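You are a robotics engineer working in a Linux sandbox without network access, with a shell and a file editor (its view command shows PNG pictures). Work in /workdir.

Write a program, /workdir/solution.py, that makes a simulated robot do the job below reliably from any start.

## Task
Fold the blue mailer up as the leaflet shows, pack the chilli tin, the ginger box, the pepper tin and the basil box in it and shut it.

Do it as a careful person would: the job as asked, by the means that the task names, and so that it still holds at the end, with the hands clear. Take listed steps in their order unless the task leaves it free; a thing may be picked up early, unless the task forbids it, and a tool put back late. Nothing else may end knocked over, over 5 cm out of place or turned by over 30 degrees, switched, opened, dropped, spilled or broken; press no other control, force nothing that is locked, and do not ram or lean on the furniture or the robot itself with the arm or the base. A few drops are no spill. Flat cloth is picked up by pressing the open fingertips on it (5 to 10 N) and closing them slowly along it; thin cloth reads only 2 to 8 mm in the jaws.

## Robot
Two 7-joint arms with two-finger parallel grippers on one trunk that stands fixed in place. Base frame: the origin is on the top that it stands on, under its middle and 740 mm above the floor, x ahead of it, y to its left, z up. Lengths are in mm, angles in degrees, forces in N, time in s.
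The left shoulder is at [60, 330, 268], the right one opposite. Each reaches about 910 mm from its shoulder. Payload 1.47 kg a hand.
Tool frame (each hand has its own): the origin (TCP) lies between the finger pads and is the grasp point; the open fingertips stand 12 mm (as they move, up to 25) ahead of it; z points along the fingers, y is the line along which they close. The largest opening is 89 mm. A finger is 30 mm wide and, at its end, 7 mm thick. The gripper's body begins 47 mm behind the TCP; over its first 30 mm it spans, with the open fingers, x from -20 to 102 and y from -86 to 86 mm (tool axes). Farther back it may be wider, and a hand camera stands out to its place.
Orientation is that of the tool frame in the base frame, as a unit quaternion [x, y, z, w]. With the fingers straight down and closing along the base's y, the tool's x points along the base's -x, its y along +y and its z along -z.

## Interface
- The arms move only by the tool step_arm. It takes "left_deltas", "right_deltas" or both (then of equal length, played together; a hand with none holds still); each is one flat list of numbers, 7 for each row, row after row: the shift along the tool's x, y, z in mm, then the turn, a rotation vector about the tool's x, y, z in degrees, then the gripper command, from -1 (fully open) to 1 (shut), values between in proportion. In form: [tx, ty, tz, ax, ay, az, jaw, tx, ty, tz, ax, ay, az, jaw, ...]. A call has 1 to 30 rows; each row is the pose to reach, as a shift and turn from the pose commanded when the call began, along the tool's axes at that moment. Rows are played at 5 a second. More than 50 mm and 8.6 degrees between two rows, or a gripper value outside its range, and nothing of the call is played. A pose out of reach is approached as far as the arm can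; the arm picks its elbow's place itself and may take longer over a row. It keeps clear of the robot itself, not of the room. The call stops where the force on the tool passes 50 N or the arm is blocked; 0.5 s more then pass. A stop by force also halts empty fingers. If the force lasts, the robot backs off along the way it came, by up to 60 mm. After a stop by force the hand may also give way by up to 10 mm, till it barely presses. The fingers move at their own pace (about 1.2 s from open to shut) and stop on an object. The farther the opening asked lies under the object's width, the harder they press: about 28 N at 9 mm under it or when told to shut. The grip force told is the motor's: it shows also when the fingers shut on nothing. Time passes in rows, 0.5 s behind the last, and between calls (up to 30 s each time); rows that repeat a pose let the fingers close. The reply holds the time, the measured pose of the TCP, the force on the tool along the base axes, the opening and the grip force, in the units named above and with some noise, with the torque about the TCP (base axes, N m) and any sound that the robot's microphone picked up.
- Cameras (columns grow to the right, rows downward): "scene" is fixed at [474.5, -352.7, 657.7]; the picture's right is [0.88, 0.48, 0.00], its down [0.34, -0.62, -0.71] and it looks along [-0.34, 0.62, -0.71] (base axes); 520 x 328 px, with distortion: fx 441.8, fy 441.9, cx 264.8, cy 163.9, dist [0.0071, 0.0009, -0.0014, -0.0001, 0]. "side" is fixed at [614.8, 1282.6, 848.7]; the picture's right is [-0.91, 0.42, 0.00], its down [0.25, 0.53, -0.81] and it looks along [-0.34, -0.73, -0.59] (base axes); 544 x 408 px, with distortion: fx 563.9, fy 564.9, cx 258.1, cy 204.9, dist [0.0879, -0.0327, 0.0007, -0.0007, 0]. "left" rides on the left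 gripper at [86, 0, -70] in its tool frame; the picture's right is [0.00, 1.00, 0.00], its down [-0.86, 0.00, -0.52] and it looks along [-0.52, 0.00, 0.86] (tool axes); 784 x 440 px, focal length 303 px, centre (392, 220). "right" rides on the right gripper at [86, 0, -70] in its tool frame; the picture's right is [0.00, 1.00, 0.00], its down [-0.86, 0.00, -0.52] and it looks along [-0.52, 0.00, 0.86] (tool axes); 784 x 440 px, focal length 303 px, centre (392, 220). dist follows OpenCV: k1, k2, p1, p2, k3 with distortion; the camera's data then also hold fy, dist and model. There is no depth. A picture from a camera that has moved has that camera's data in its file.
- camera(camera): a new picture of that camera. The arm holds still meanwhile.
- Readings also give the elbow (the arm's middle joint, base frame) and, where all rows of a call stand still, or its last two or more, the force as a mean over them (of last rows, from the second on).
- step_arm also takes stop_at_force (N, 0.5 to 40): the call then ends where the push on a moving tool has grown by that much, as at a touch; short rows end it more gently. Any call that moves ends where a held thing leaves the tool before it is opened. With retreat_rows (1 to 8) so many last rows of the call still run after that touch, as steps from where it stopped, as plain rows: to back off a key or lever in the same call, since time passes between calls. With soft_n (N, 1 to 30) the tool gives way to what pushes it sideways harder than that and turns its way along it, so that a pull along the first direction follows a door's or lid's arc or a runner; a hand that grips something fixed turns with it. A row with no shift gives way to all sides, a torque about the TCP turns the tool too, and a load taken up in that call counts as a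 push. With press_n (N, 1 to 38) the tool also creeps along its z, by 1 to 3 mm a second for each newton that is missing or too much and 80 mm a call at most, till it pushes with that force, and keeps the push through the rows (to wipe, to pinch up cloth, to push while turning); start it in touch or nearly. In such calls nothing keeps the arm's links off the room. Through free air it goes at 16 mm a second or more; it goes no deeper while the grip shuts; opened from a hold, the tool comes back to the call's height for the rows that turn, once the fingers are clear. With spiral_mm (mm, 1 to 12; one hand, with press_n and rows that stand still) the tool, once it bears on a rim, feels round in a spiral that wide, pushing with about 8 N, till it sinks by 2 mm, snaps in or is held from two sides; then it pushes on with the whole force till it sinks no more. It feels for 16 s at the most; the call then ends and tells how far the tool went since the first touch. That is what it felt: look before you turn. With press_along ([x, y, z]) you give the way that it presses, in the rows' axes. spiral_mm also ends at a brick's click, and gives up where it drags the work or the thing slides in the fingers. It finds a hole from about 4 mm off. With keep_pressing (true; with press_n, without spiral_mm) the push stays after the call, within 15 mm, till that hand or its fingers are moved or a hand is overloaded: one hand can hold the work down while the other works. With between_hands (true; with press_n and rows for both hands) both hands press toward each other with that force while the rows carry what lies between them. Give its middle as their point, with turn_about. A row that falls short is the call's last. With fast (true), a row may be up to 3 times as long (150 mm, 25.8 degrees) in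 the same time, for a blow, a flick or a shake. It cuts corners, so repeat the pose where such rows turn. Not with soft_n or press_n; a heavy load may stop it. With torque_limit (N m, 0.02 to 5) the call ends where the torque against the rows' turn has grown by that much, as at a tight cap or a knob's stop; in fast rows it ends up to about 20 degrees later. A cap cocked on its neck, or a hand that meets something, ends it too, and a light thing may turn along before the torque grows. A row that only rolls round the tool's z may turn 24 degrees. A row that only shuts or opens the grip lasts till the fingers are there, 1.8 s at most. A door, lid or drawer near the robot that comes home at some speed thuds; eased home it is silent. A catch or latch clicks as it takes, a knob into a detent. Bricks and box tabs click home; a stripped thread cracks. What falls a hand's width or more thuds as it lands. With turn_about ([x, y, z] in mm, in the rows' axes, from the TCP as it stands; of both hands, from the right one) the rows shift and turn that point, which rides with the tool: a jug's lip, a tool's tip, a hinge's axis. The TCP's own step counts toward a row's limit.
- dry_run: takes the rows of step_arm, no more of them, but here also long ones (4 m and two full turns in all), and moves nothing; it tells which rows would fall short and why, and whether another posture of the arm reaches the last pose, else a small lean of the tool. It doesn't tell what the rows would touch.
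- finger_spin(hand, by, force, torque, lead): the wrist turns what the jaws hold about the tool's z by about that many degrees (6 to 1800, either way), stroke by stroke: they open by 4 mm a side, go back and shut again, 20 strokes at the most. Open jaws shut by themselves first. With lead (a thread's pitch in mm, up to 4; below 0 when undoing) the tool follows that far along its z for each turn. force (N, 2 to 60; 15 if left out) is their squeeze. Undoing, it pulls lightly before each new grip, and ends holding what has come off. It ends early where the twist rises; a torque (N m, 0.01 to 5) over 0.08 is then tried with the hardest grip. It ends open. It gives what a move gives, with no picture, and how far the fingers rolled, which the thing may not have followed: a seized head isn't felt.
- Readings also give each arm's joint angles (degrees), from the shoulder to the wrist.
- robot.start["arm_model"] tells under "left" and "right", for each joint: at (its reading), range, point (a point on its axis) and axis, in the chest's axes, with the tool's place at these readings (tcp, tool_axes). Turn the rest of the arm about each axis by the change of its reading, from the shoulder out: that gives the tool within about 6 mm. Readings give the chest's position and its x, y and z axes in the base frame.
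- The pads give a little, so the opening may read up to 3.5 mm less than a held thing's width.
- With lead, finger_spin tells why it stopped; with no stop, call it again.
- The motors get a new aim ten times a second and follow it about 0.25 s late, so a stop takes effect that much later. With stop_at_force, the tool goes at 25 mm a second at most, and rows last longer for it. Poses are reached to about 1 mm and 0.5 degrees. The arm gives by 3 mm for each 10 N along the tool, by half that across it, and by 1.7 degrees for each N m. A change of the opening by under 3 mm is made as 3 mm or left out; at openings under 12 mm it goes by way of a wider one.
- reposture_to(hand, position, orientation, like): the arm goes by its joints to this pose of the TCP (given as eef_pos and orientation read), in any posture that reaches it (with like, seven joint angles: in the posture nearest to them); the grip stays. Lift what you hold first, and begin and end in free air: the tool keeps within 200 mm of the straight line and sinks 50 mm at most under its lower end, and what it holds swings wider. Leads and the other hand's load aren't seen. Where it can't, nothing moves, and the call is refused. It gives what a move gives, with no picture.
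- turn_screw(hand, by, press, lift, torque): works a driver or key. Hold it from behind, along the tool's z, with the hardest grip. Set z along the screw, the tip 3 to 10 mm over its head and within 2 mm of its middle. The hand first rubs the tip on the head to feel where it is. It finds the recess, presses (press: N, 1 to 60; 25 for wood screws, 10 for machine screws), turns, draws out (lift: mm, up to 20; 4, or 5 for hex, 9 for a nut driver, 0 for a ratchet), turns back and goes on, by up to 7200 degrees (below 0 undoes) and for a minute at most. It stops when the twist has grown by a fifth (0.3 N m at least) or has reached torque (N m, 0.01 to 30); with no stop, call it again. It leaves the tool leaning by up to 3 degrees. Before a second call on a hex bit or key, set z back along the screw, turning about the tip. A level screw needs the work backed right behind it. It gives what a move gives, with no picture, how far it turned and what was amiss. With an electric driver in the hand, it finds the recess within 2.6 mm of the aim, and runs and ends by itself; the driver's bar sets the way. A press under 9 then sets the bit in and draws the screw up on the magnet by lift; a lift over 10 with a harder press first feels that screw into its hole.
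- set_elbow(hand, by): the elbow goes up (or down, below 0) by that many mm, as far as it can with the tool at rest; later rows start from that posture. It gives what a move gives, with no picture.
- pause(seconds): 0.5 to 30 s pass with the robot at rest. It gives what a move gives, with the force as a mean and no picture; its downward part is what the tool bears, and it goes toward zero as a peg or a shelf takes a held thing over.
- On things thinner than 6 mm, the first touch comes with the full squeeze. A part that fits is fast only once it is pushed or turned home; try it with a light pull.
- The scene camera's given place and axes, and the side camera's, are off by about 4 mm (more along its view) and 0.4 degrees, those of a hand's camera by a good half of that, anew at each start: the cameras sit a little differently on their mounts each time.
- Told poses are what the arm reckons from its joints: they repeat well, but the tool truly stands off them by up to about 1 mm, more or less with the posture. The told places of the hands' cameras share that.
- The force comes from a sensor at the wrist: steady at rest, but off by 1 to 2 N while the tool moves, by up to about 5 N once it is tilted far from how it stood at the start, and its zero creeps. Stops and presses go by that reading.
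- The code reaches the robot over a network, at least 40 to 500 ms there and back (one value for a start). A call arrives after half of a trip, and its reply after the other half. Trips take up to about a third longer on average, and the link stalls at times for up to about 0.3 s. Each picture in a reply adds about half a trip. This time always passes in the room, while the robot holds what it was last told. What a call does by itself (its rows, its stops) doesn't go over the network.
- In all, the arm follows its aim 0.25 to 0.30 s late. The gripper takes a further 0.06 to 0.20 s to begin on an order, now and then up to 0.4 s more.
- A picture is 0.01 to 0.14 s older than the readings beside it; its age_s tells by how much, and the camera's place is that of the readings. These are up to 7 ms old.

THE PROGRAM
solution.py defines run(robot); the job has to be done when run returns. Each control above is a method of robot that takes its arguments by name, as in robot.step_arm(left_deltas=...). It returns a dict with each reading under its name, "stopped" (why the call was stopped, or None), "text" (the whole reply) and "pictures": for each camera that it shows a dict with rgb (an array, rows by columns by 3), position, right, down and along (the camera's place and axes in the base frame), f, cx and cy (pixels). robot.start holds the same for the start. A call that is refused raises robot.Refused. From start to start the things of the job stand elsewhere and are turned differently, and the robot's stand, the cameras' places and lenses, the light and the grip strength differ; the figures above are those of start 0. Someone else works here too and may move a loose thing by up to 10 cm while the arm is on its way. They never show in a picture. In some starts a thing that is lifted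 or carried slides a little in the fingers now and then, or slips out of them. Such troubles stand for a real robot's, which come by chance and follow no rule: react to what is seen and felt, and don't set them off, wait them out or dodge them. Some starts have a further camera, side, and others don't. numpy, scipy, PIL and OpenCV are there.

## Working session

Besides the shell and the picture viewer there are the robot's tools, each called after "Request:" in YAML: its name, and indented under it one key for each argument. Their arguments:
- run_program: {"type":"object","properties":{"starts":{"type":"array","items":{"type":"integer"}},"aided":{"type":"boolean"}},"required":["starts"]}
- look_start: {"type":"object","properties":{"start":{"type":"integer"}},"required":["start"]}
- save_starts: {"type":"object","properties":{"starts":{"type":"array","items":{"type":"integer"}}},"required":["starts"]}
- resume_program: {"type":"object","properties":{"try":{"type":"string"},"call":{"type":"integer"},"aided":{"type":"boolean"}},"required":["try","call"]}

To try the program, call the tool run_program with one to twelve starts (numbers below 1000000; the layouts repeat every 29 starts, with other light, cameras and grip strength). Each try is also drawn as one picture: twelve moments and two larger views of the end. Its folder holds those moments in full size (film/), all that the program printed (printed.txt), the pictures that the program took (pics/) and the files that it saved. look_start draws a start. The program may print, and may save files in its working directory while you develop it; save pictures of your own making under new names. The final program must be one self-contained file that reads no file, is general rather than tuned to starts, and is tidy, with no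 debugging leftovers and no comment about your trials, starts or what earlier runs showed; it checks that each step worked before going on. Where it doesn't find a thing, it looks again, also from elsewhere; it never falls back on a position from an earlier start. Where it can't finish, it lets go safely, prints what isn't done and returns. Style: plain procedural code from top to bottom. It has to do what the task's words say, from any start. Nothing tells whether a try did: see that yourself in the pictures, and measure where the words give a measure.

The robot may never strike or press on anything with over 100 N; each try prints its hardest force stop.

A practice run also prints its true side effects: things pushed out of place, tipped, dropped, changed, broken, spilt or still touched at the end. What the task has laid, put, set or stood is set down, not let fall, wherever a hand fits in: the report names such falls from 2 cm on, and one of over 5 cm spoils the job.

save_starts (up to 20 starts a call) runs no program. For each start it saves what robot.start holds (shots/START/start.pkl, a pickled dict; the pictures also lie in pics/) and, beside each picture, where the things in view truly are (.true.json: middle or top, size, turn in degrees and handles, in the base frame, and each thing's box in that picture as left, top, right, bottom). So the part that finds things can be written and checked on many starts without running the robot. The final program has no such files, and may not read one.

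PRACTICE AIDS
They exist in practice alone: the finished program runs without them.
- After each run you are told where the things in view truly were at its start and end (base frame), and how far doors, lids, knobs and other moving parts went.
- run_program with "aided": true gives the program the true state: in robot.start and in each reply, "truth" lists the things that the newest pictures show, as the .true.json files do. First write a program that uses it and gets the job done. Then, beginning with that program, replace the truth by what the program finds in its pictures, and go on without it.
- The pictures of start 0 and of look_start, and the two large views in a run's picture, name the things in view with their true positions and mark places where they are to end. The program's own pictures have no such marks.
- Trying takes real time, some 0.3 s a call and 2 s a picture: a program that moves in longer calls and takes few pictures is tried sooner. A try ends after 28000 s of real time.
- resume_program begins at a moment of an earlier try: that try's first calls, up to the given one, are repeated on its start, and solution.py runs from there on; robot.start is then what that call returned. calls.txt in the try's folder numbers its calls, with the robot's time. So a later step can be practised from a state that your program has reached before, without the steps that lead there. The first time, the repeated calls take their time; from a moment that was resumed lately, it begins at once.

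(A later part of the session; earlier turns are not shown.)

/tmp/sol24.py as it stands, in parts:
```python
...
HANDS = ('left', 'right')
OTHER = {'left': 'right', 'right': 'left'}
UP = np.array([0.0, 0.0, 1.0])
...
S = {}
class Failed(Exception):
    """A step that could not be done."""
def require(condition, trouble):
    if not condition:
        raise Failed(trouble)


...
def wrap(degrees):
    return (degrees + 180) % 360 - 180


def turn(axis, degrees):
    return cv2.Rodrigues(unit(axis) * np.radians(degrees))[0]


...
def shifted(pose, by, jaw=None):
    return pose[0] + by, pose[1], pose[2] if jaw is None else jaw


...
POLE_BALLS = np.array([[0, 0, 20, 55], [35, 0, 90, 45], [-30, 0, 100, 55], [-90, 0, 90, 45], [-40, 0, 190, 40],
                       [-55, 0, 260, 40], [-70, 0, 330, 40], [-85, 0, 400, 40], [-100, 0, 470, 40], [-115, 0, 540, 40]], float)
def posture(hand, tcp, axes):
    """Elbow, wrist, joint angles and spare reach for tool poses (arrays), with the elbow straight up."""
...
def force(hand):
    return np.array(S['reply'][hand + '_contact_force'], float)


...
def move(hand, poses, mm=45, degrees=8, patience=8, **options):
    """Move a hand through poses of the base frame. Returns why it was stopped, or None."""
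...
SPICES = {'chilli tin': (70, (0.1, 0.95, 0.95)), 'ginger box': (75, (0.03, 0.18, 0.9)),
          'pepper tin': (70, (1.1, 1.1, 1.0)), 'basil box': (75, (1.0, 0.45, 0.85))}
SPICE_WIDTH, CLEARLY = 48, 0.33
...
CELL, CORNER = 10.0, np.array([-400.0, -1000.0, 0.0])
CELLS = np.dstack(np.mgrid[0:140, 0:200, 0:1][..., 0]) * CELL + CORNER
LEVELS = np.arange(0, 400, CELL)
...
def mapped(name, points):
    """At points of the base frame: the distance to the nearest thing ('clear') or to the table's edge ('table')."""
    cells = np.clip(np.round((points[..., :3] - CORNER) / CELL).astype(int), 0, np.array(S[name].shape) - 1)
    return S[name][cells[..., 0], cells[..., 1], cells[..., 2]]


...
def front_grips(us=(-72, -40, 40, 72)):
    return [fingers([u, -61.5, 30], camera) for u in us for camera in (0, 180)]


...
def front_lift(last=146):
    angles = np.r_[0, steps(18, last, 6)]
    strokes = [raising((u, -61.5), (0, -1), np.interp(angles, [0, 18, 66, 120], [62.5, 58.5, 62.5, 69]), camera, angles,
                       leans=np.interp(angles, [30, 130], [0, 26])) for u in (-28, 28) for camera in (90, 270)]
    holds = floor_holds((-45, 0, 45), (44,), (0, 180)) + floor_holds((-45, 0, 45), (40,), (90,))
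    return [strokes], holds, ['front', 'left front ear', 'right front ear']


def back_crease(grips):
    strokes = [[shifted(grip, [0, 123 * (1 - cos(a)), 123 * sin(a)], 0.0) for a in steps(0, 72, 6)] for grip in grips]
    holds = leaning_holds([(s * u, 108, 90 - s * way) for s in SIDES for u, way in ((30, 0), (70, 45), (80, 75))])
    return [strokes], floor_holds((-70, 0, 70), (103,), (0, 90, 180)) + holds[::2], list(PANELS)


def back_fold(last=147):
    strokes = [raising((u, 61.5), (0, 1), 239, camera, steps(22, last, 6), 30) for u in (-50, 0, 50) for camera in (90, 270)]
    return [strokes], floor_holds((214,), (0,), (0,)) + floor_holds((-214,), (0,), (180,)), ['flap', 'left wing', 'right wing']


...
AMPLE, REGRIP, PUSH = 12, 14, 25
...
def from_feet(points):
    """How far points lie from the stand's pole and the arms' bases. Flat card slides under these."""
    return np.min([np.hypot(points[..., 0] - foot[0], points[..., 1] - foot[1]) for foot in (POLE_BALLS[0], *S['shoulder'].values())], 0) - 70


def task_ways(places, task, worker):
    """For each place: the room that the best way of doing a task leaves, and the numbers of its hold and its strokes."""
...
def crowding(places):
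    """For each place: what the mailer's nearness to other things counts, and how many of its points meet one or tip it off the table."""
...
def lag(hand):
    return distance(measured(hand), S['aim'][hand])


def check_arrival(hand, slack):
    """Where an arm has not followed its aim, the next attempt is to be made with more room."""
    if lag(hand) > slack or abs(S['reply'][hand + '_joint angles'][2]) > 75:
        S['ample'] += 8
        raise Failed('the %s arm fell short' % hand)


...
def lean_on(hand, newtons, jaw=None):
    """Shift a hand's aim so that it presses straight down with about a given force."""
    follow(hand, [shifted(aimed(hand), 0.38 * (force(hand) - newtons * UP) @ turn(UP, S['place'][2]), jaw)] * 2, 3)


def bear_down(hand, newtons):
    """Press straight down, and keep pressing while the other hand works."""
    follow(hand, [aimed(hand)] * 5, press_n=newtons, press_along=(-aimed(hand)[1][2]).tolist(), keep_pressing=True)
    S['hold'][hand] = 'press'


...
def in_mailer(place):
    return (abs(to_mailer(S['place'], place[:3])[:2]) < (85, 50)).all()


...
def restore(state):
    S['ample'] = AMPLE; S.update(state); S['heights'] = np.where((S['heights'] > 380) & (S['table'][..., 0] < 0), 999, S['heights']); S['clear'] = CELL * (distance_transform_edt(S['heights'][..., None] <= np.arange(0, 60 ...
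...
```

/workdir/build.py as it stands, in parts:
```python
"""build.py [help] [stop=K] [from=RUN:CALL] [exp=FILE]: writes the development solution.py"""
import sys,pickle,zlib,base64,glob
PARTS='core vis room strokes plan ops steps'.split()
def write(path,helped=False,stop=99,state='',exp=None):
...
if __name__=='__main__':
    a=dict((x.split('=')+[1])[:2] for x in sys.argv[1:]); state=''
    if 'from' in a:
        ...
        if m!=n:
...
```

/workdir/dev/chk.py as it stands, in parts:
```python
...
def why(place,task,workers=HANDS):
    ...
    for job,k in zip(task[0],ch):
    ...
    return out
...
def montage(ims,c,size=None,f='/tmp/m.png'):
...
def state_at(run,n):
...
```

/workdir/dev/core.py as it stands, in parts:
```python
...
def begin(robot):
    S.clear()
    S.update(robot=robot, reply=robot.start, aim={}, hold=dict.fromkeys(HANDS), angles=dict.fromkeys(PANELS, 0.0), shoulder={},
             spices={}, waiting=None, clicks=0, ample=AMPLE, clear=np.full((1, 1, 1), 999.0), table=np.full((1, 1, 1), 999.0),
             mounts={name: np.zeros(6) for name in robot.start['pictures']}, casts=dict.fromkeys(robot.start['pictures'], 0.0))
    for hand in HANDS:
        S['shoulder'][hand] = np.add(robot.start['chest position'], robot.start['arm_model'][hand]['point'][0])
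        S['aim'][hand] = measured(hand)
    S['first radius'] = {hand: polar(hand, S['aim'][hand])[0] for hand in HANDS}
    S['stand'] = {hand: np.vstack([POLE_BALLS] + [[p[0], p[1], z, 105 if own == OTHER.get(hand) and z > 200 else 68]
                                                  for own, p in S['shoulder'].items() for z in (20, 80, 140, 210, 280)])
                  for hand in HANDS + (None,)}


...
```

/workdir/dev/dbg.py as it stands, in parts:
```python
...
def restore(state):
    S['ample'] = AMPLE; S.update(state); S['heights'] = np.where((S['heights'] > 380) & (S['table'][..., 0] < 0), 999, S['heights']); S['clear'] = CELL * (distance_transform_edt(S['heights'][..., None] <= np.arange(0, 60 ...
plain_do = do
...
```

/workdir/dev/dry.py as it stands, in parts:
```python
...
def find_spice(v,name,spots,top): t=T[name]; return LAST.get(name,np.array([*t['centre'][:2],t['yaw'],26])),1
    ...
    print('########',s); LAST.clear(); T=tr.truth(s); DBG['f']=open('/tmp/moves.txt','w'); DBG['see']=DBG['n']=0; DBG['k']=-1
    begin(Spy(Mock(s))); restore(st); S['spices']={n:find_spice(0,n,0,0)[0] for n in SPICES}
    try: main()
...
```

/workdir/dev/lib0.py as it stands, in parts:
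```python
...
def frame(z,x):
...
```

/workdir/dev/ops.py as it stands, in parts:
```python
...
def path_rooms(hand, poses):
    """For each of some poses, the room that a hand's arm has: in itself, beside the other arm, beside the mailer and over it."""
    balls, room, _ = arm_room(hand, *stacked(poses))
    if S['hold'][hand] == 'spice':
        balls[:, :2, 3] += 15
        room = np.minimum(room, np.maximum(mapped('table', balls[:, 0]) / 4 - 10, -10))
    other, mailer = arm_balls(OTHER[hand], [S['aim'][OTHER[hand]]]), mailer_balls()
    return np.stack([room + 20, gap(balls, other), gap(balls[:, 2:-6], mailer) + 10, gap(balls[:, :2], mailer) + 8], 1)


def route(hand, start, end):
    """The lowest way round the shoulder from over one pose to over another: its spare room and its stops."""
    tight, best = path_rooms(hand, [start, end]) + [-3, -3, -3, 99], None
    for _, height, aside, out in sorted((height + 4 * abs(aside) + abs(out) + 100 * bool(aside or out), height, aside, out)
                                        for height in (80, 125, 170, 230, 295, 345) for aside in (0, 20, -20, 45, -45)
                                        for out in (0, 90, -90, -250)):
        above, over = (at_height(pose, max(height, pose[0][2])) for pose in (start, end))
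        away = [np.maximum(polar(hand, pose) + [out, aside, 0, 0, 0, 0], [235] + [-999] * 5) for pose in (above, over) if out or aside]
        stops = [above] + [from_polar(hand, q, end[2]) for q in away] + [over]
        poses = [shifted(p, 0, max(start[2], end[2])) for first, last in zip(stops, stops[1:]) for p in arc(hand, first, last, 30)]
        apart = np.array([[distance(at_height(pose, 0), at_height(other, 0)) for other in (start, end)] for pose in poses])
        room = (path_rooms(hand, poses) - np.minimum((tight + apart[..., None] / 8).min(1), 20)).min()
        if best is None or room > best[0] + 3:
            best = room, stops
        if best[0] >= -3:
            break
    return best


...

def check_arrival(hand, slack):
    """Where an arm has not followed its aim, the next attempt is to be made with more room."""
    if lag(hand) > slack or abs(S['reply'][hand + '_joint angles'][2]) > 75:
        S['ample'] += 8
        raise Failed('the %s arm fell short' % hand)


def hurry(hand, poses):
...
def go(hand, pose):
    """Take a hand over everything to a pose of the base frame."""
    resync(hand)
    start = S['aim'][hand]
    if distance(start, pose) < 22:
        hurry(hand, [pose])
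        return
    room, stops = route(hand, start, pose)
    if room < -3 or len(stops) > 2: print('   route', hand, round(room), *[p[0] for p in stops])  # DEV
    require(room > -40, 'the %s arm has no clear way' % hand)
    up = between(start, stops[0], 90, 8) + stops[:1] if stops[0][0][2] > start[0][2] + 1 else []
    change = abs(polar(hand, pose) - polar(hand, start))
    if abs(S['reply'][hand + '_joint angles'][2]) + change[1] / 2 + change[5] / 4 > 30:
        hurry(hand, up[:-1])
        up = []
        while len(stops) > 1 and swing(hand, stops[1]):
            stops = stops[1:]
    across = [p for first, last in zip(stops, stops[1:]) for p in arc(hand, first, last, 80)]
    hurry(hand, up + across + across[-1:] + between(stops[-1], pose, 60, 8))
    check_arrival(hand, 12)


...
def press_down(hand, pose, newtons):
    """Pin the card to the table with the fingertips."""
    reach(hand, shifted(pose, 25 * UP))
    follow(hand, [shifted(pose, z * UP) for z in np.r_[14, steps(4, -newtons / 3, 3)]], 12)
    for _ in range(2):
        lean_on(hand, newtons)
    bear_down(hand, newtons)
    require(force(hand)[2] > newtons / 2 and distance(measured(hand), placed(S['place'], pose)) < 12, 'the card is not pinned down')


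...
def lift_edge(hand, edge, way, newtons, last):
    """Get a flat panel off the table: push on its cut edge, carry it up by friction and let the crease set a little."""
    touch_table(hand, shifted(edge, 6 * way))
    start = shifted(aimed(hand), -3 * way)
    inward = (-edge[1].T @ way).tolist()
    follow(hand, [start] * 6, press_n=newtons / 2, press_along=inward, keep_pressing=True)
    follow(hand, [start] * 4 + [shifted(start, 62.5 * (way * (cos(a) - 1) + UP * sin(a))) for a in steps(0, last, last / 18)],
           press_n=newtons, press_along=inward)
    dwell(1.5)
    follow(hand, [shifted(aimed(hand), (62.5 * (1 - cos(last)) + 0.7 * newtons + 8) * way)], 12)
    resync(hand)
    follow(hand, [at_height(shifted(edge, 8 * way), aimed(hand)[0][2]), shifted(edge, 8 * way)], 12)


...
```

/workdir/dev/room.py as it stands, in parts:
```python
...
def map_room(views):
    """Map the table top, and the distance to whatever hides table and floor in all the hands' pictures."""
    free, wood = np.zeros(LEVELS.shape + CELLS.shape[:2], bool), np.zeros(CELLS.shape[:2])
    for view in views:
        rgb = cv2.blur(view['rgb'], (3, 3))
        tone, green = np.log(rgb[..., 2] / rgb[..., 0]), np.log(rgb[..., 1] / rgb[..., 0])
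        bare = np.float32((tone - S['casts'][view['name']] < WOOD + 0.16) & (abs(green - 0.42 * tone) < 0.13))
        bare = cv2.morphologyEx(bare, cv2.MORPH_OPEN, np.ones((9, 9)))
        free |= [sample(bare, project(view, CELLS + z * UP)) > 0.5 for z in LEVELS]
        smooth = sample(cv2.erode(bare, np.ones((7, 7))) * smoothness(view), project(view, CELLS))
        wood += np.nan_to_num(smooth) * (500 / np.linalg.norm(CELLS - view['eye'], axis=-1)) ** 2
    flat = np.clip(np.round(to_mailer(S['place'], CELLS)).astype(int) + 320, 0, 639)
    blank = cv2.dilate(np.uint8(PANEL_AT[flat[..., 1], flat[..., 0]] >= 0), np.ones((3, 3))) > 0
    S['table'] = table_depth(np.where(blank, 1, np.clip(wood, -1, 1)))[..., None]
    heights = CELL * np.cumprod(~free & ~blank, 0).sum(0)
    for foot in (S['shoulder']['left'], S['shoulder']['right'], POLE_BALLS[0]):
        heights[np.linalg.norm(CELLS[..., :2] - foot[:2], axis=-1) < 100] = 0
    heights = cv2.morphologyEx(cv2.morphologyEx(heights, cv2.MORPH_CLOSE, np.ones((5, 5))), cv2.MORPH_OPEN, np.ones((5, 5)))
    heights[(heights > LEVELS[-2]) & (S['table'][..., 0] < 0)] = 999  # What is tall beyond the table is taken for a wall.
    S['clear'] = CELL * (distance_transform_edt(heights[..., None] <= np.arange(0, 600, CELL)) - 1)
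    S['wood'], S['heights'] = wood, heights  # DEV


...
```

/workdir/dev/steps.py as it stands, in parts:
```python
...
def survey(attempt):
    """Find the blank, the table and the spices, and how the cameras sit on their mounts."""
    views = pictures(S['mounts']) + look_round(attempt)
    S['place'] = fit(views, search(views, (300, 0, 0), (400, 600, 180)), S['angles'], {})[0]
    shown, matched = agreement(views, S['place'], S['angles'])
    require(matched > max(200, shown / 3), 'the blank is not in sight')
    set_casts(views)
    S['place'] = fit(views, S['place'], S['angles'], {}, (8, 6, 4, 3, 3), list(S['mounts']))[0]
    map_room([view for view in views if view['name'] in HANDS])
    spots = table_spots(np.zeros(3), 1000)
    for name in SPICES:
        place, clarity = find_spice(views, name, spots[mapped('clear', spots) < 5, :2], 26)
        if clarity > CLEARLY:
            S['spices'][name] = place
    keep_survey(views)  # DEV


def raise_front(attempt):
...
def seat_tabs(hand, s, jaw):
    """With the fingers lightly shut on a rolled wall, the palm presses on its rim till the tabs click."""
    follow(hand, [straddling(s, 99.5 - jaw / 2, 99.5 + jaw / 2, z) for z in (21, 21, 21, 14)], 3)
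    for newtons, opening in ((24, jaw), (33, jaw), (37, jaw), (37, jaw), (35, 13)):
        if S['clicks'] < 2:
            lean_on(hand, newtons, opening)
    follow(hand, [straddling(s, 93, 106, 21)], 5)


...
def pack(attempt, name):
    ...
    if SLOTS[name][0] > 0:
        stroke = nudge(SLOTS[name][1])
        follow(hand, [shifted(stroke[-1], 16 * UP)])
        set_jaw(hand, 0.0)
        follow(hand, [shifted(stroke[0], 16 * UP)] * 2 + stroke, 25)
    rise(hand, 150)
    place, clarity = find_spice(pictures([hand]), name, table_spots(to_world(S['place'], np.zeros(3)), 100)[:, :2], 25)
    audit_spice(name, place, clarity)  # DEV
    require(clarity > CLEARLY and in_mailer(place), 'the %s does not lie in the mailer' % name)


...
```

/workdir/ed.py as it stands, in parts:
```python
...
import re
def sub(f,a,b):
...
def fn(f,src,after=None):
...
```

View /tmp/m.png

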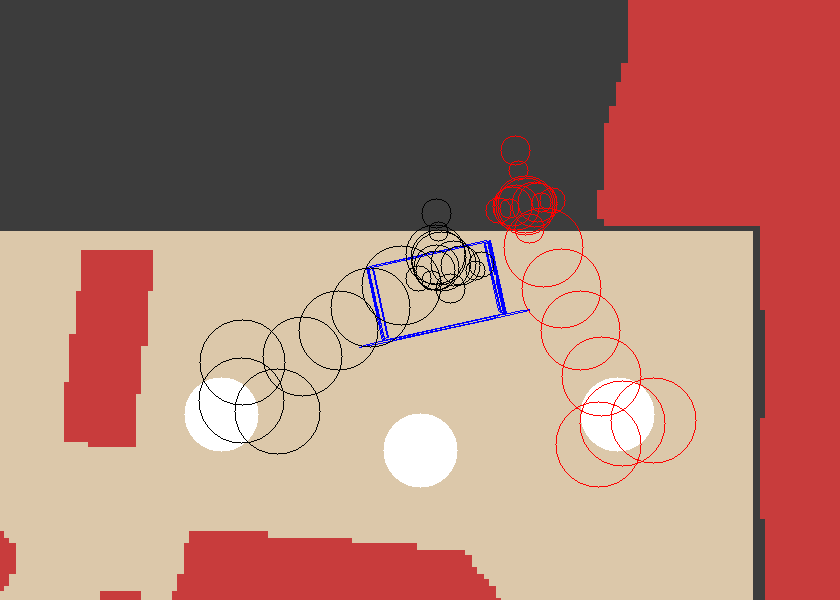

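```bash
cd /workdir && export OMP_NUM_THREADS=1 && python - <<'E'
from ed import *
sub('core',"""    S['stand'] = {hand: np.vstack([POLE_BALLS] + [[p[0], p[1], z, 105 if own == OTHER.get(hand) and z > 200 else 68]
                                                  for own, p in S['shoulder'].items() for z in (20, 80, 140, 210, 280)])
                  for hand in HANDS + (None,)}
""","""    bases = [[x, y, z, 68] for x, y, _ in S['shoulder'].values() for z in (20, 80, 140, 210, 280)]
    S['stand'] = {OTHER[hand]: np.vstack([POLE_BALLS, bases, [[x, y, z, 105] for z in (210, 280)],
                                          [[x, y - np.sign(y) * 60, z, 75] for z in (280, 350, 420)]])
                  for hand, (x, y, _) in S['shoulder'].items()}
""")
sub('core',"spices={}, waiting=None, clicks=0, ample=AMPLE, clear","spices={}, waiting=None, clicks=0, ample=AMPLE, clear")
sub('ops',"""np.maximum(mapped('table', balls[:, 0]) / 4 - 10, -10))""","""np.maximum(mapped('table', balls[:, 0]) / 8 - 5, -5))""")
sub('ops',"for out in (0, 90, -90, -250)):","for out in (0, 90, -90, -170, -350)):")
sub('ops',"[235] + [-999] * 5","[255] + [-999] * 5")
sub('room',"""    S['clear'] = CELL * (distance_transform_edt(heights[..., None] <= np.arange(0, 600, CELL)) - 1)
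    S['wood'], S['heights'] = wood, heights  # DEV
""","""    set_heights(heights)
    S['wood'] = wood  # DEV


def set_heights(heights):
    S['heights'], S['clear'] = heights, CELL * (distance_transform_edt(heights[..., None] <= np.arange(0, 600, CELL)) - 1)
""")
sub('steps',"""            S['spices'][name] = place
    keep_survey""","""            S['spices'][name] = place
            S['heights'][np.linalg.norm(CELLS[..., :2] - place[:2], axis=-1) < 75] = 30
    set_heights(S['heights'])
    keep_survey""")
sub('steps',"require(clarity > CLEARLY and in_mailer(place)","require(clarity > CLEARLY / 2 and in_mailer(place)")
E
grep -n "CLEARLY =\|stand'\]\[None" dev/{core,vis,room,strokes,plan,ops,steps}.py; cat dev/strokes.py
```

```text
dev/vis.py:17:    balls = np.vstack([np.vstack(parts) + [0, 0, 0, 4], S['stand'][None]])
dev/vis.py:206:SPICE_WIDTH, CLEARLY = 48, 0.33


# ---------------------------------------------------------------- strokes and holds, in the mailer's frame

def floor_holds(us, vs, cameras=(0, 90, 180, 270)):
    return [fingers([u, v, 3], camera) for u in us for v in vs for camera in cameras]


def leaning_holds(spots, lean=15):
    """Shut fingers that press on the card with a corner. Each spot is u, v and the heading toward which the hand leans."""
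    return [fingers([u - 15 * cos(way), v - 15 * sin(way), 3 + 15 * sin(lean)], way + half, 0.0, (lean * cos(way), lean * sin(way)))
            for u, v, way in spots for half in (0, 180)]


def front_grips(us=(-72, -40, 40, 72)):
    return [fingers([u, -61.5, 30], camera) for u in us for camera in (0, 180)]


def spread(grip, jaw):
    """A grip on the front wall, opened outward: the inner finger stays near the wall's foot."""
    return shifted(grip, [0, min(0, 8 - jaw / 2), tip_length(jaw) - tip_length(0)], jaw)


def raising(crease, way, length, camera, angles, below=18, leans=0):
    """Poses in which the fingers' narrow side carries the free edge of a panel round its crease; the hand may lean outward."""
    way, poses = np.array([way[0], way[1], 0.0]), []
    for angle, radius, lean in np.broadcast(angles, length, leans):
        along, out, finger = (way * cos(a) + UP * sin(a) for a in (angle, angle - 90, max(angle, 90 - lean)))
        point = np.array([crease[0], crease[1], 1.5]) + 1.5 * out + radius * along - below * finger
        poses.append(touching([point[0], point[1], max(point[2], 1)], -way, camera, lean * way[:2]))
    return poses


def front_lift(last=146):
    angles = np.r_[0, steps(18, last, 6)]
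    strokes = [raising((u, -61.5), (0, -1), np.interp(angles, [0, 18, 66, 120], [62.5, 58.5, 62.5, 69]), camera, angles,
                       leans=np.interp(angles, [30, 130], [0, 26])) for u in (-28, 28) for camera in (90, 270)]
    holds = floor_holds((-45, 0, 45), (44,), (0, 180)) + floor_holds((-45, 0, 45), (40,), (90,))
    return [strokes], holds, ['front', 'left front ear', 'right front ear']


def back_crease(grips):
    strokes = [[shifted(grip, [0, 123 * (1 - cos(a)), 123 * sin(a)], 0.0) for a in steps(0, 72, 6)] for grip in grips]
    holds = leaning_holds([(s * u, 108, 90 - s * way) for s in SIDES for u, way in ((30, 0), (70, 45), (80, 75))])
    return [strokes], floor_holds((-70, 0, 70), (103,), (0, 90, 180)) + holds[::2], list(PANELS)


def back_fold(last=147):
    strokes = [raising((u, 61.5), (0, 1), 239, camera, steps(22, last, 6), 30) for u in (-50, 0, 50) for camera in (90, 270)]
    return [strokes], floor_holds((214,), (0,), (0,)) + floor_holds((-214,), (0,), (180,)), ['flap', 'left wing', 'right wing']


def ear_strokes(s, end, last=156):
    """end is -1 for the front ear and 1 for the back one, where the hand leans out from under the lid."""
    strokes = []
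    for camera in [90 - 90 * s] + ([270 + 45 * s, 270] if end < 0 else []):
        stroke, axes = [], turn(UP, camera)
        for angle in steps(0, last, 8):
            along, out = np.array([s * cos(angle), -end * sin(angle), 0]), np.array([s * sin(angle), end * cos(angle), 0])
            lean = (s * np.interp(angle, [65, 115], [30, 0]), -np.interp(angle, [20, 90, 146], [0, 10, 18])) if end > 0 else (0, 0)
            corner = axes @ ([15, 12, 0] * np.tanh((4 * out + along * (angle < 20)) @ axes))
            stroke.append(fingers([s * 100, end * 62.5 + 1, 22] + 41 * along + 1.5 * out + corner, camera, 0.0, lean))
        lead = [[s * 35, 32, 0], [0, 25, 0]] if end > 0 else [[0, -14, 0]]
        strokes.append([shifted(stroke[0], by) for by in lead] + stroke)
    return strokes


def strip_strokes(s):
    """The shut fingers raise the side strip and lay its end over."""
    strokes = []
    for camera in (0, 180):
        stroke = []
        for angle in np.r_[0, steps(6, 96, 5)]:
            stroke += raising((s * 103.2, -10), (s, 0), np.interp(angle, [0, 6, 30, 70], [130.8, 127, 120, 122]), camera, [angle],
                              np.interp(angle, [25, 70], [11, 22]))
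        strokes.append(stroke + [fingers([s * (115 - 44 * sin(a)), -10, 70 + 38 * cos(a)], camera) for a in steps(24, 84, 12)])
    return strokes


def straddling(s, inner, outer, z, rock=0):
    """Fingers on either side of a side wall. The hand leans forward, so that its palm can reach the wall's rim."""
    return fingers([s * (inner + outer) / 2, 14, z], 270, outer - inner, (s * rock, -29))


def roll_strokes(s):
    """The inner finger strokes the raised strip down over the ears, the outer one keeps the outer wall upright."""
    tips = [(188, 242, 90), (150, 204, 94), (110, 164, 100), (90, 144, 98), (78, 128, 91), (73, 122, 82), (71, 118, 72), (68, 112, 63),
            (66, 107, 54), (69, 106, 44), (72, 106, 34), (74, 106, 21), (80, 106, 21), (86, 106, 21), (92, 106, 21), (99, 99, 21)]
    return [[straddling(s, *tip) for tip in tips]]


def catch_stroke(s, outer):
    """The fingers gather up a side wall that has sprung back half rolled."""
    stroke = [straddling(s, 57 + 55 * cos(angle), 109 + 55 * cos(angle), 16 + 55 * sin(angle), 28) for angle in np.linspace(outer - 14, 84, 5)]
    return [shifted(stroke[0], 70 * UP)] + stroke + [straddling(s, 66, 114, 70, 12)]


def brace_strokes(s, back=76):
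    """The rear fingertip draws a back ear down, and so the back wall up, till the front fingertip is on the front ear."""
    angles = np.maximum((70, 70, 70, 71, 75, 80, 85, 88), back - 7)
    points = [[s * 102, 45 + radius * cos(angle + 40), 0.9 + radius * sin(angle + 40)] for angle, radius in zip(angles, [80, 71, 68] + [66.5] * 5)]
    return [[fingers(point, camera, 20, (0, -2)) for point in points] for camera in (0, 180)]


def flap_grips(us=(-64, 64)):
    return [fingers([u, 64, 193], camera) for u in us for camera in (0, 180)]


def wing_strokes(s, last=146):
    strokes = []
    for camera in (270 + 40 * s, 270 + 85 * s):
        stroke, axes = [], turn(UP, camera)
        for angle in steps(0, last, 8):
            along, out = np.array([s * cos(angle), -sin(angle), 0]), np.array([s * sin(angle), cos(angle), 0])
            lean = s * np.interp(angle, [60, 120], [16, 4]), -np.interp(angle, [20, 90, 140], [0, 10, 18])
            corner = axes @ ([15, 10, 0] * np.tanh((4 * out + along * (angle < 20)) @ axes))
            stroke.append(fingers([s * 92, 63, 132] + 41 * along + 1.5 * out + corner, camera, 0.0, lean))
        strokes.append([shifted(stroke[0], by) for by in ([s * 20, 25, 0], [0, 18, 0])] + stroke)
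    return strokes


def tipped(grip, angle):
    """A grip on the upright flap, tipped forward about its crease."""
    fold, crease = turn([1, 0, 0], angle), np.array([0, 64, 184.5])
    return crease + fold @ (grip[0] - crease), fold @ grip[1], grip[2]


def flap_strokes(angles, last=126):
    """The ends of the shut fingers lead the flap's edge down round its crease."""
    points = [on_panel(dict(angles, flap=angle), 'flap', 0, 300.5 - 15 * (angle > 90), 0) - [0, 15 * (angle > 90), 0]
              for angle in steps(angles['flap'], last, 6)]
    return [[fingers(point + [u, 0, 0], camera) for point in points] for u in (-15, 15) for camera in (90, 270)]


def rim_holds():
    """Shut fingertips on top of a side wall, clear of the lid."""
    return [fingers([s * 113, -22, 62], 90 - 90 * s, 0.0, (s * 14, 0)) for s in SIDES]


def astride(u, camera, lid, flap, lean=0, slack=0):
    """Open fingers astride the flap's crease: the front fingertip on the flap, the rear one on the lid."""
    angles, across = dict(back=89, lid=lid, flap=flap), np.array([0, cos(lean), sin(lean)])
    front, normal = on_panel(angles, 'flap', u, 286, 0), panel_frames(angles)['lid'][0][:, 2]
    jaw = (on_panel(angles, 'lid', u, 200, 0) - front) @ normal / (across @ normal) + slack
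    return fingers(front + across * jaw / 2, camera, jaw, (0, -lean))


def shut_strokes(angles, flap=115):
    """Astride the crease, the fingers fold the flap under and lead it in behind the front wall."""
    first = angles['back'] + angles['lid'] - 89
    states = [(first, angle, 0, 14) for angle in steps(angles['flap'] - 10, flap, 8)]
    states += [(lid, flap, max(0, lid - 46), np.interp(lid, [first, 10], [14, 0])) for lid in steps(first, 67, 4)]
    strokes = []
    for camera in (0, 180):
        stroke = [astride(0, camera, *state) for state in states]
        strokes.append(stroke + [fingers([0, -62 + stroke[-1][2] / 2, 70], camera, stroke[-1][2])])
    return strokes


SLOTS = {'chilli tin': (25, 31, 0), 'ginger box': (-36.5, 31, 5), 'pepper tin': (25, -25, 0), 'basil box': (-36.5, -25, 5)}


def spice_grip(length):
    """The grip across a spice's length, in a frame under its middle; the hand leans away from the lid."""
    return fingers([0, -6, 11], 270, length, (0, -9))


def side_grips():
    """Grips across a spice's width, which leave the hand free to lean along it."""
    return [fingers([-lean / 5, 0, 7 + 15 * sin(lean)], camera, SPICE_WIDTH, (lean, 0)) for lean in (0, 12, 24) for camera in (0, 180)]


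def slot(u, v, tilt, length):
    """That grip at a place on the mailer's floor, tilted about the spice's right end to clear the left wall."""
    tcp, axes, jaw = spice_grip(length)
    tip, end = turn([0, 1, 0], tilt), np.array([length / 2, 0, 0])
    return tip @ (tcp - end) + end + [u, v, 3], tip @ axes, jaw


def nudge(v, us=(-30, -20, -12, -5, 2, 7, 9.5, 9.5, 2)):
    """The shut fingers push a tin along to the right wall."""
    return [fingers([u, v, 18], 270, 0.0, (0, -9)) for u in us]


def ear_fold(s):
    return [ear_strokes(s, 1), ear_strokes(s, -1)], front_grips((-72 * s, -40 * s)), []


def strip_lift(s):
    return [strip_strokes(s)], front_grips((-72 * s, -40 * s)), [SIDES[s] + ' inner']


def first_wall(s):
    return [[[grip] for grip in front_grips((72 * s, 40 * s))], roll_strokes(s)], [stroke[-1] for stroke in brace_strokes(-s)], []


def second_wall(s):
    return [roll_strokes(s)], front_grips((-72 * s, -40 * s)), []


def packing():
    return [[[slot(*SLOTS[name], SPICES[name][0]) for name in SPICES]]], [], []


def wing_fold(s):
    return [wing_strokes(s)], flap_grips((-64 * s,)), []


def closing():
    return [[[tipped(grip, angle) for angle in steps(0, 50, 6)] for grip in flap_grips((-64, 0, 64))],
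            flap_strokes(dict(back=89, flap=24)), shut_strokes(dict(back=89, lid=0, flap=69))], rim_holds(), []
```

```bash
cd /workdir && export OMP_NUM_THREADS=1 && python - <<'E'
from ed import *
sub('core',"""    bases = [[x, y, z, 68] for x, y, _ in S['shoulder'].values() for z in (20, 80, 140, 210, 280)]
    S['stand'] = {OTHER[hand]: np.vstack([POLE_BALLS, bases, [[x, y, z, 105] for z in (210, 280)],
                                          [[x, y - np.sign(y) * 60, z, 75] for z in (280, 350, 420)]])
                  for hand, (x, y, _) in S['shoulder'].items()}
""","""    S['body'] = np.vstack([POLE_BALLS, [[x, y, z, 68] for x, y, _ in S['shoulder'].values() for z in (20, 80, 140, 210, 280)]])
    S['stand'] = {OTHER[hand]: np.vstack([S['body'], [[x, y, z, 105] for z in (210, 280)],
                                          [[x, y - np.sign(y) * 60, z, 75] for z in (280, 350, 420)]])
                  for hand, (x, y, _) in S['shoulder'].items()}
""")
sub('vis',"S['stand'][None]","S['body']")
sub('steps',"""            S['heights'][np.linalg.norm(CELLS[..., :2] - place[:2], axis=-1) < 75] = 30
    set_heights(S['heights'])
""","""            set_heights(np.where(np.linalg.norm(CELLS[..., :2] - place[:2], axis=-1) < 85, S['heights'].clip(0, 30), S['heights']))
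""")
sub('dbg',"""S['ample'] = AMPLE; S.update(state); S['heights'] = np.where((S['heights'] > 380) & (S['table'][..., 0] < 0), 999, S['heights']); S['clear'] = CELL * (distance_transform_edt(S['heights'][..., None] <= np.arange(0, 600, CELL)) - 1)""",
"""S['ample'] = AMPLE; S.update(state); H = np.where((S['heights'] > 380) & (S['table'][..., 0] < 0), 999, S['heights'])
    for p in S['spices'].values(): H = np.where(np.linalg.norm(CELLS[..., :2] - p[:2], axis=-1) < 85, H.clip(0, 30), H)
    set_heights(H)
    if None in S['stand']:
        S['body'] = S['stand'][None]
        S['stand'] = {OTHER[h]: np.vstack([S['stand'][OTHER[h]], [[x, y - np.sign(y) * 60, z, 75] for z in (280, 350, 420)]]) for h, (x, y, _) in S['shoulder'].items()}""")
fn('ops','''def check_arrival(hand, slack):
    """Where an arm has not followed its aim, the next attempt is to be made with more room, and its wrist is to shun that spot."""
    if lag(hand) > slack or abs(S['reply'][hand + '_joint angles'][2]) > 75:
        S['ample'] += 8
        S['stand'][hand] = np.vstack([S['stand'][hand], np.r_[posture(hand, *S['aim'][hand][:2])[1], -55]])
        raise Failed('the %s arm fell short' % hand)
''')
fn('ops','''def lean_on(hand, push, jaw=None):
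    """Shift a hand's aim so that it presses with about a given force, a vector in the mailer's frame."""
    move(hand, [shifted(S['aim'][hand], 0.38 * (force(hand) + turn(UP, S['place'][2]) @ push), jaw)] * 2, 3, 4)
''')
sub('ops',"""        lean_on(hand, newtons)
    bear_down""","""        lean_on(hand, -newtons * UP)
    bear_down""")
sub('steps',"lean_on(hand, newtons, opening)","lean_on(hand, -newtons * UP, opening)")
sub('ops',"""press_along=inward, keep_pressing=True)
""","""press_along=inward, keep_pressing=True)
    if S['hold'][OTHER[hand]] == 'press':
        lean_on(OTHER[hand], 0.7 * newtons * way - force(OTHER[hand]) * UP)
        bear_down(OTHER[hand], 23)
""")
E
python build.py; timeout 570 python dev/dry.py 067_start11 2>&1 | tr -s ' ' | grep -v "fingers\|pushes\|route [a-z]* -\?[0-9] " | cut -c1-130 | head -50
```

```text
######## 11
== 0 t=0 cpu=0 survey 
== 3 t=5 cpu=0 raise_front 
 route left 10 [409.7 144. 335. ] [325. 35.6 335. ] [ 207.9 -177. 80. ] [372.4 -95.9 80. ]
 plan -2 right (array([-45., 40., 28.]), 90) [3]
 route right -11 [ 374.4 -679.3 220. ] [261.2 -83.3 80. ]
== 140 t=300 cpu=34 crease_back 
 way 2152 1684 316 44 12 [ 333.5 -144.3 149.5] 38
 way 2199 1695 270 0 1 [ 333.5 -144.3 149.5] 42
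 plan -2 left (array([-70., 103., 28.]), 0) [6]
 BADROUTE /tmp/bad_11_157 -27
 route right -27 [ 519.6 -232.3 220. ] [ 339.7 -271.4 80. ]
== 169 t=351 cpu=49 raise_front 
 way 995 20 549 0 1 [ 331.8 -147.2 149.5] 49
 plan -13 left (array([-45., 44., 28.]), 180) [2]
raise front: the arms have no room at the mailer
== 175 t=360 cpu=49 raise_front 1
 way 1416 19 563 0 1 [ 327.4 -154.6 149.5] 50
 plan -13 left (array([-45., 44., 28.]), 180) [2]
raise front: the arms have no room at the mailer
== 177 t=362 cpu=50 raise_front 2
 way 1416 19 563 0 1 [ 327.4 -154.6 149.5] 50
 plan -13 left (array([-45., 44., 28.]), 180) [2]
raise front: the arms have no room at the mailer
== 179 t=364 cpu=50 raise_front 3
 way 1416 19 563 0 1 [ 327.4 -154.6 149.5] 51
 plan -13 left (array([-45., 44., 28.]), 180) [2]
raise front: the arms have no room at the mailer
FAILED raise front
end 179 36 364
```

```bash
cd /workdir && export OMP_NUM_THREADS=1 && python - <<'E'
from ed import *
fn('ops','''def check_arrival(hand, slack):
    """Where an arm has not followed its aim, the next attempt is to be made with more room."""
    if lag(hand) > slack or abs(S['reply'][hand + '_joint angles'][2]) > 75:
        S['ample'] += 8
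        raise Failed('the %s arm fell short' % hand)
''')
sub('ops',"""    check_arrival(hand, 12)
""","""    if lag(hand) > 12:
        # From now on the spot that the wrist could not get to counts as slightly too tight.
        S['stand'][hand] = np.vstack([S['stand'][hand], np.r_[posture(hand, *pose[:2])[1], -55]])
    check_arrival(hand, 12)
""")
E
cat > /tmp/a.py <<'E'
exec(open('dev/chk.py').read())
ims=[]
for r in ('067_start11','067_start28','067_start20'):
    D=state_at(r,33); H=S['heights']
    im=cv2.applyColorMap(np.uint8(np.clip(H,0,400)*.63),cv2.COLORMAP_JET); im[H==0]=np.where(S['table'][H==0]>0,200,60)
    ims.append(cv2.resize(im[::-1,::-1],None,fx=3,fy=3,interpolation=0))
for r in ('067_start11','067_start28','067_start20'): ims.append(cv2.imread(f'runs/{r}/film/00_0s.png'))
montage(ims,3)
E
python /tmp/a.py
```

```text
(no output)
```

View /tmp/m.png

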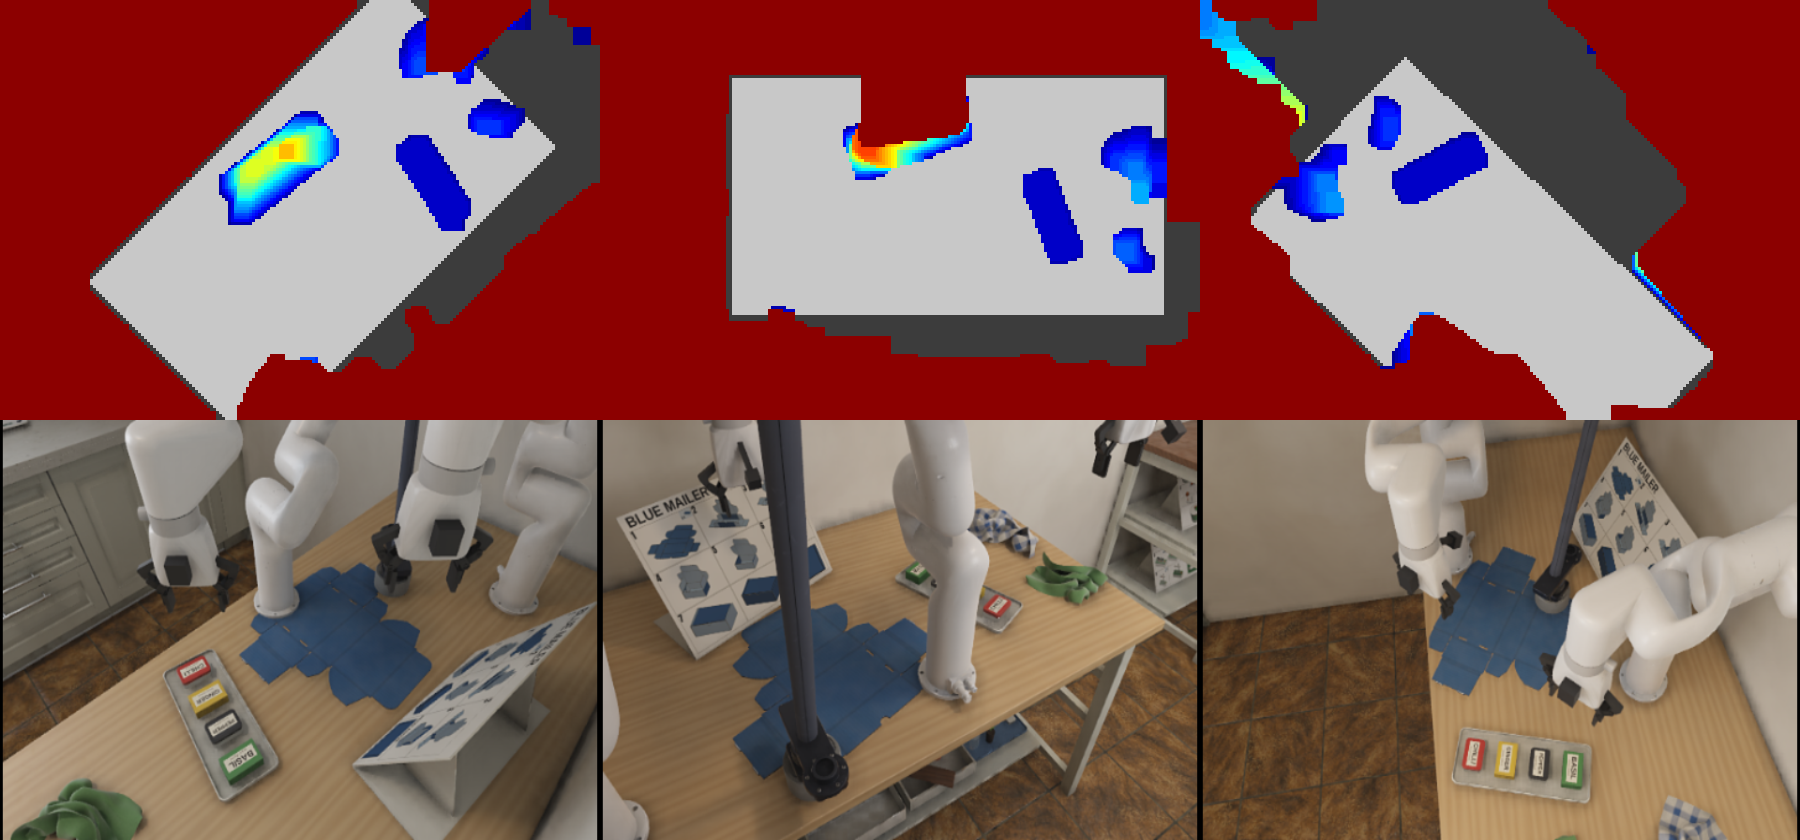

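```bash
cd /workdir && export OMP_NUM_THREADS=1 && cat > /tmp/a.py <<'E'
exec(open('dev/chk.py').read())
D=state_at(sys.argv[1],33)
P=np.array([[x,y,a] for x in range(80,520,25) for y in range(-450,460,25) for a in range(0,360,15)],float)
P=P[(mapped('table',P*[1,1,0])>60)&(mapped('clear',P*[1,1,0])>60)&(from_feet(P)>30)]
def top(task,name):
    Q=P[np.hstack([crowding(P[k:k+200])[1] for k in range(0,len(P),200)])<=0]
    R=np.hstack([np.max([task_ways(Q[k:k+32],task,w)[0] for w in HANDS],0) for k in range(0,len(Q),32)])
    print(name,len(Q),(R>0).sum(),(R>12).sum()); got=[]
    for k in np.argsort(-R):
        if all(np.hypot(*(Q[k]-g)[:2])+2*abs(wrap(Q[k][2]-g[2]))>150 for g in got):
            got.append(Q[k]); print('  ',np.int32(Q[k]),why(Q[k],task))
            if len(got)==4: break
top(front_lift(),'front')
S['angles']['front']=78; top(back_crease(front_grips()),'crease')
S['angles'].update(front=62,back=31); top(front_lift(),'front2')
S['angles'].update(front=78,back=31); top(back_fold(),'back')
E
timeout 570 python /tmp/a.py 067_start11 | tr -s ' '
```

```text
front 751 76 22
 [ 205 -150 90] 27 r hold [45. 44.] 180 | st -28 -90 gap 35 [3, 14, 13]
 [ 255 -225 60] 16 r hold [45. 44.] 180 | st 28 -90 gap 16 [3, 14, 13]
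 [ 255 -150 165] 4 l hold [-45. 40.] 90 map=17 | st 28 -90 gap 37 [23, 4, 8]
 [130 -50 75] 1 r hold [-45. 44.] 180 stand=3 | st 28 -90 gap 27 [3, 14, 13]
crease 752 1 0
 [280 -25 135] 3 l hold [-71.8 105.8] 165 map=10 | st 72 180 map=16 gap 69 [12, 9, 11]
 [ 380 -300 30] -3 r hold [-64. 102.] 135 | st 72 0 map=5 gap 64 [0, 15, 13]
 [ 130 -100 225] -11 l hold [-64. 102.] 135 | st -72 0 stand=15 gap -6 [12, 7, 14]
 [ 280 -125 105] -17 l hold [ 71.8 105.8] 15 stand=0 map=10 | st -72 180 gap 23 [12, 14, 15]
front2 211 29 3
 [ 305 -225 180] 16 l hold [-45. 44.] 180 | st 28 -90 gap 41 [23, 2, 5]
 [155 -25 90] 6 r hold [-45. 44.] 180 stand=12 | st -28 -90 map=15 gap 14 [3, 14, 13]
 [ 455 -250 195] 4 l hold [-45. 40.] 90 | st 28 -90 j7=16 map=9 gap 37 [23, 4, 8]
 [ 305 -325 210] 1 l hold [-45. 40.] 90 | st 28 90 gap 2 [3, 13, 15]
back 268 18 6
 [ 505 -250 180] 18 r hold [214. 0.] 0 | st 0 90 gap 50 [21, 15, 13]
 [ 155 -100 330] -13 l hold [214. 0.] 0 | st -50 90 j2=-6 stand=-13 map=-13 gap 43 [21, 13, 20]
 [ 155 -125 240] -21 l hold [-214. 0.] 180 map=-21 | st -50 90 gap -99 [15, 11, 16]
 [ 305 -250 15] -24 l hold [214. 0.] 0 map=12 | st -50 90 reach=-24 j7=-2 gap -99 [19, 14, 17]
```

```bash
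cd /workdir && export OMP_NUM_THREADS=1 OPENBLAS_NUM_THREADS=1 && python - <<'E'
from ed import *
sub('room',"""    heights[(heights > LEVELS[-2])""","""    heights = np.where(heights > 100, cv2.dilate(heights, np.ones((13, 13))), heights)  # Thin tops hardly show.
    heights[(heights > LEVELS[-2])""")
sub('dbg',"""    set_heights(H)
    if None in S['stand']:
""","""    if 'body' not in state: H = np.where(H > 100, np.maximum(H, cv2.dilate(np.float32(H.clip(0, 400)), np.ones((13, 13)))), H)
    set_heights(H)
    if None in S['stand']:
""")
s=open('dev/dry.py').read().replace("restore(st); S['spices']={n:find_spice(0,n,0,0)[0] for n in SPICES}","S['spices']={n:find_spice(0,n,0,0)[0] for n in SPICES}; restore(st)"); open('dev/dry.py','w').write(s)
E
cat > dd.sh <<'E'
# dd.sh NAME...: dry runs, two at a time, trouble only
export OMP_NUM_THREADS=1 OPENBLAS_NUM_THREADS=1
echo $@ | tr ' ' '\n' | xargs -P2 -I{} sh -c 'python dev/dry.py {} > /tmp/dry_{}.txt 2>&1'
for n in $@; do tr -s ' ' < /tmp/dry_$n.txt | awk '/^==/{step=$5} /^ plan/&&$2<8{printf "%s:%s ",step,$2} /BADROUTE/{printf "[%s %s %s] ",step,substr($2,10),$3} /bring/{printf "bring(%s,%s) ",$3,$4} /^####|^end|FAILED|^[a-z ]+: |Error|hemmed/{printf "%s; ",$0} END{print ""}'; done
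E
timeout 575 sh dd.sh 067_start15 067_start20 067_start27 067_start28
```

```text
######## 15; [raise_front 15_11 -13] [raise_strip 15_142 -17] [fold_ears 15_171 -17] [roll_first_wall 15_203 -14] bring(-2,-13)  hemmed right; end 428 77 843; 
######## 20; raise_front:1 end 371 73 740; 
######## 27; end 335 61 665; 
######## 28; [raise_front 28_14 -22]  hemmed left;  hemmed left; [raise_front 28_24 -51] raise front: the right arm has no clear way; [raise_front 28_28 -20] [raise_front 28_43 -38]  hemmed left;  hemmed left;  hemmed left; [raise_front 28_145 -26] [fold_ears 28_223 -38] [roll_second_wall 28_300 -35] [fold_wing 28_399 -13] [tip_flap 28_437 -23] [tip_flap 28_448 -15] end 479 86 932; 
```

```bash
cd /workdir && export OMP_NUM_THREADS=1 OPENBLAS_NUM_THREADS=1 && cat bad.py; python bad.py 28_14 28_24 28_43 28_145 28_223 28_300 28_437 15_142 15_203 | tr -s ' ' | cut -c1-220; python - <<'E'
import cv2,numpy as np
ims=[cv2.imread(f'/tmp/bad_{n}.png') for n in ('28_14','28_24','28_43','28_223','28_300','28_437')]
ims=[np.hstack([i[80:540,130:720],i[80:540,840+130:840+720]]) for i in ims]
cv2.imwrite('/tmp/m.png',cv2.resize(np.vstack([np.hstack(ims[i:i+2]) for i in (0,2,4)]),None,fx=.62,fy=.62,interpolation=cv2.INTER_AREA))
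E
```

```text
exec(open('dev/chk.py').read())
from mock import Mock
for f in sys.argv[1:]:
    st,hand,pose=pickle.load(open(f'/tmp/bad_{f}.pkl','rb')); begin(Mock(int(f.split('_')[0]))); restore(st); start=S['aim'][hand]
    r,stops=route(hand,start,pose); poses=[p for a,b in zip(stops,stops[1:]) for p in arc(hand,a,b,30)]; R=path_rooms(hand,poses)
    k=R[:,0].argmin(); b=arm_room(hand,*poses[k])[0]; c=mapped('clear',b)-b[:,3]; o=arm_balls(OTHER[hand],[S['aim'][OTHER[hand]]]); bb=arm_room(hand,*poses[R[:,1].argmin()])[0]
    d=np.linalg.norm(bb[:,None,:3]-o[:,:3],axis=-1)-bb[:,None,3]-o[:,3]
    print(f,hand,round(r),[np.int32(polar(hand,p))[[0,1,2,5]].tolist() for p in (start,stops[1],pose)],R.min(0).round(),'clear',c.argmin(),round(c.min()),'pair',np.unravel_index(d.argmin(),d.shape),np.int32(polar(OTHER[hand],S['aim'][OTHER[hand]]))[:3])
28_14 left -22 [[400, -28, 67, 135], [639, -75, 27, -151], [639, -75, -221, -151]] [-13. 30. 315. 269.] clear 2 -33 pair (12, 16) [300 -48 -47]
28_24 right -51 [[380, -12, -47, 3], [255, -12, -47, 3], [609, 76, -221, -87]] [ -0. -31. 100. 54.] clear 19 -2 pair (7, 9) [594 -56 -97]
28_43 left -38 [[380, 0, 77, 6], [664, -69, 77, 72], [664, -69, -221, 72]] [-18. 59. 365. 319.] clear 20 131 pair (14, 18) [380 -48 -47]
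28_145 left -26 [[300, -84, -47, -81], [299, -104, -47, -81], [347, -45, -221, 96]] [-17. -6. 44. 0.] clear 19 9 pair (9, 12) [ 300 50 -264]
28_223 left -38 [[230, -72, 77, -130], [320, -92, 77, -130], [275, 17, -204, 23]] [-42. -16. 56. 30.] clear 19 -62 pair (9, 8) [380 48 -47]
28_300 left -35 [[470, 0, -47, 73], [470, 20, -47, 73], [336, -46, -162, 87]] [-15. 98. 44. 8.] clear 9 -35 pair (11, 3) [380 36 -47]
28_437 left -23 [[456, -50, -111, -138], [549, -70, -37, 11], [549, -70, -162, 11]] [32. 25. 23. -3.] clear 19 12 pair (13, 15) [380 12 77]
15_142 right -17 [[313, 4, -143, 84], [255, -15, 77, 84], [389, -53, -222, -36]] [ 3. 257. 164. 132.] clear 9 19 pair (18, 14) [380 -36 -48]
15_203 right -14 [[470, 24, -48, -81], [470, 4, 77, -81], [250, 72, -165, 107]] [ 6. 43. 137. 99.] clear 9 128 pair (9, 13) [ 425 -53 -214]
```

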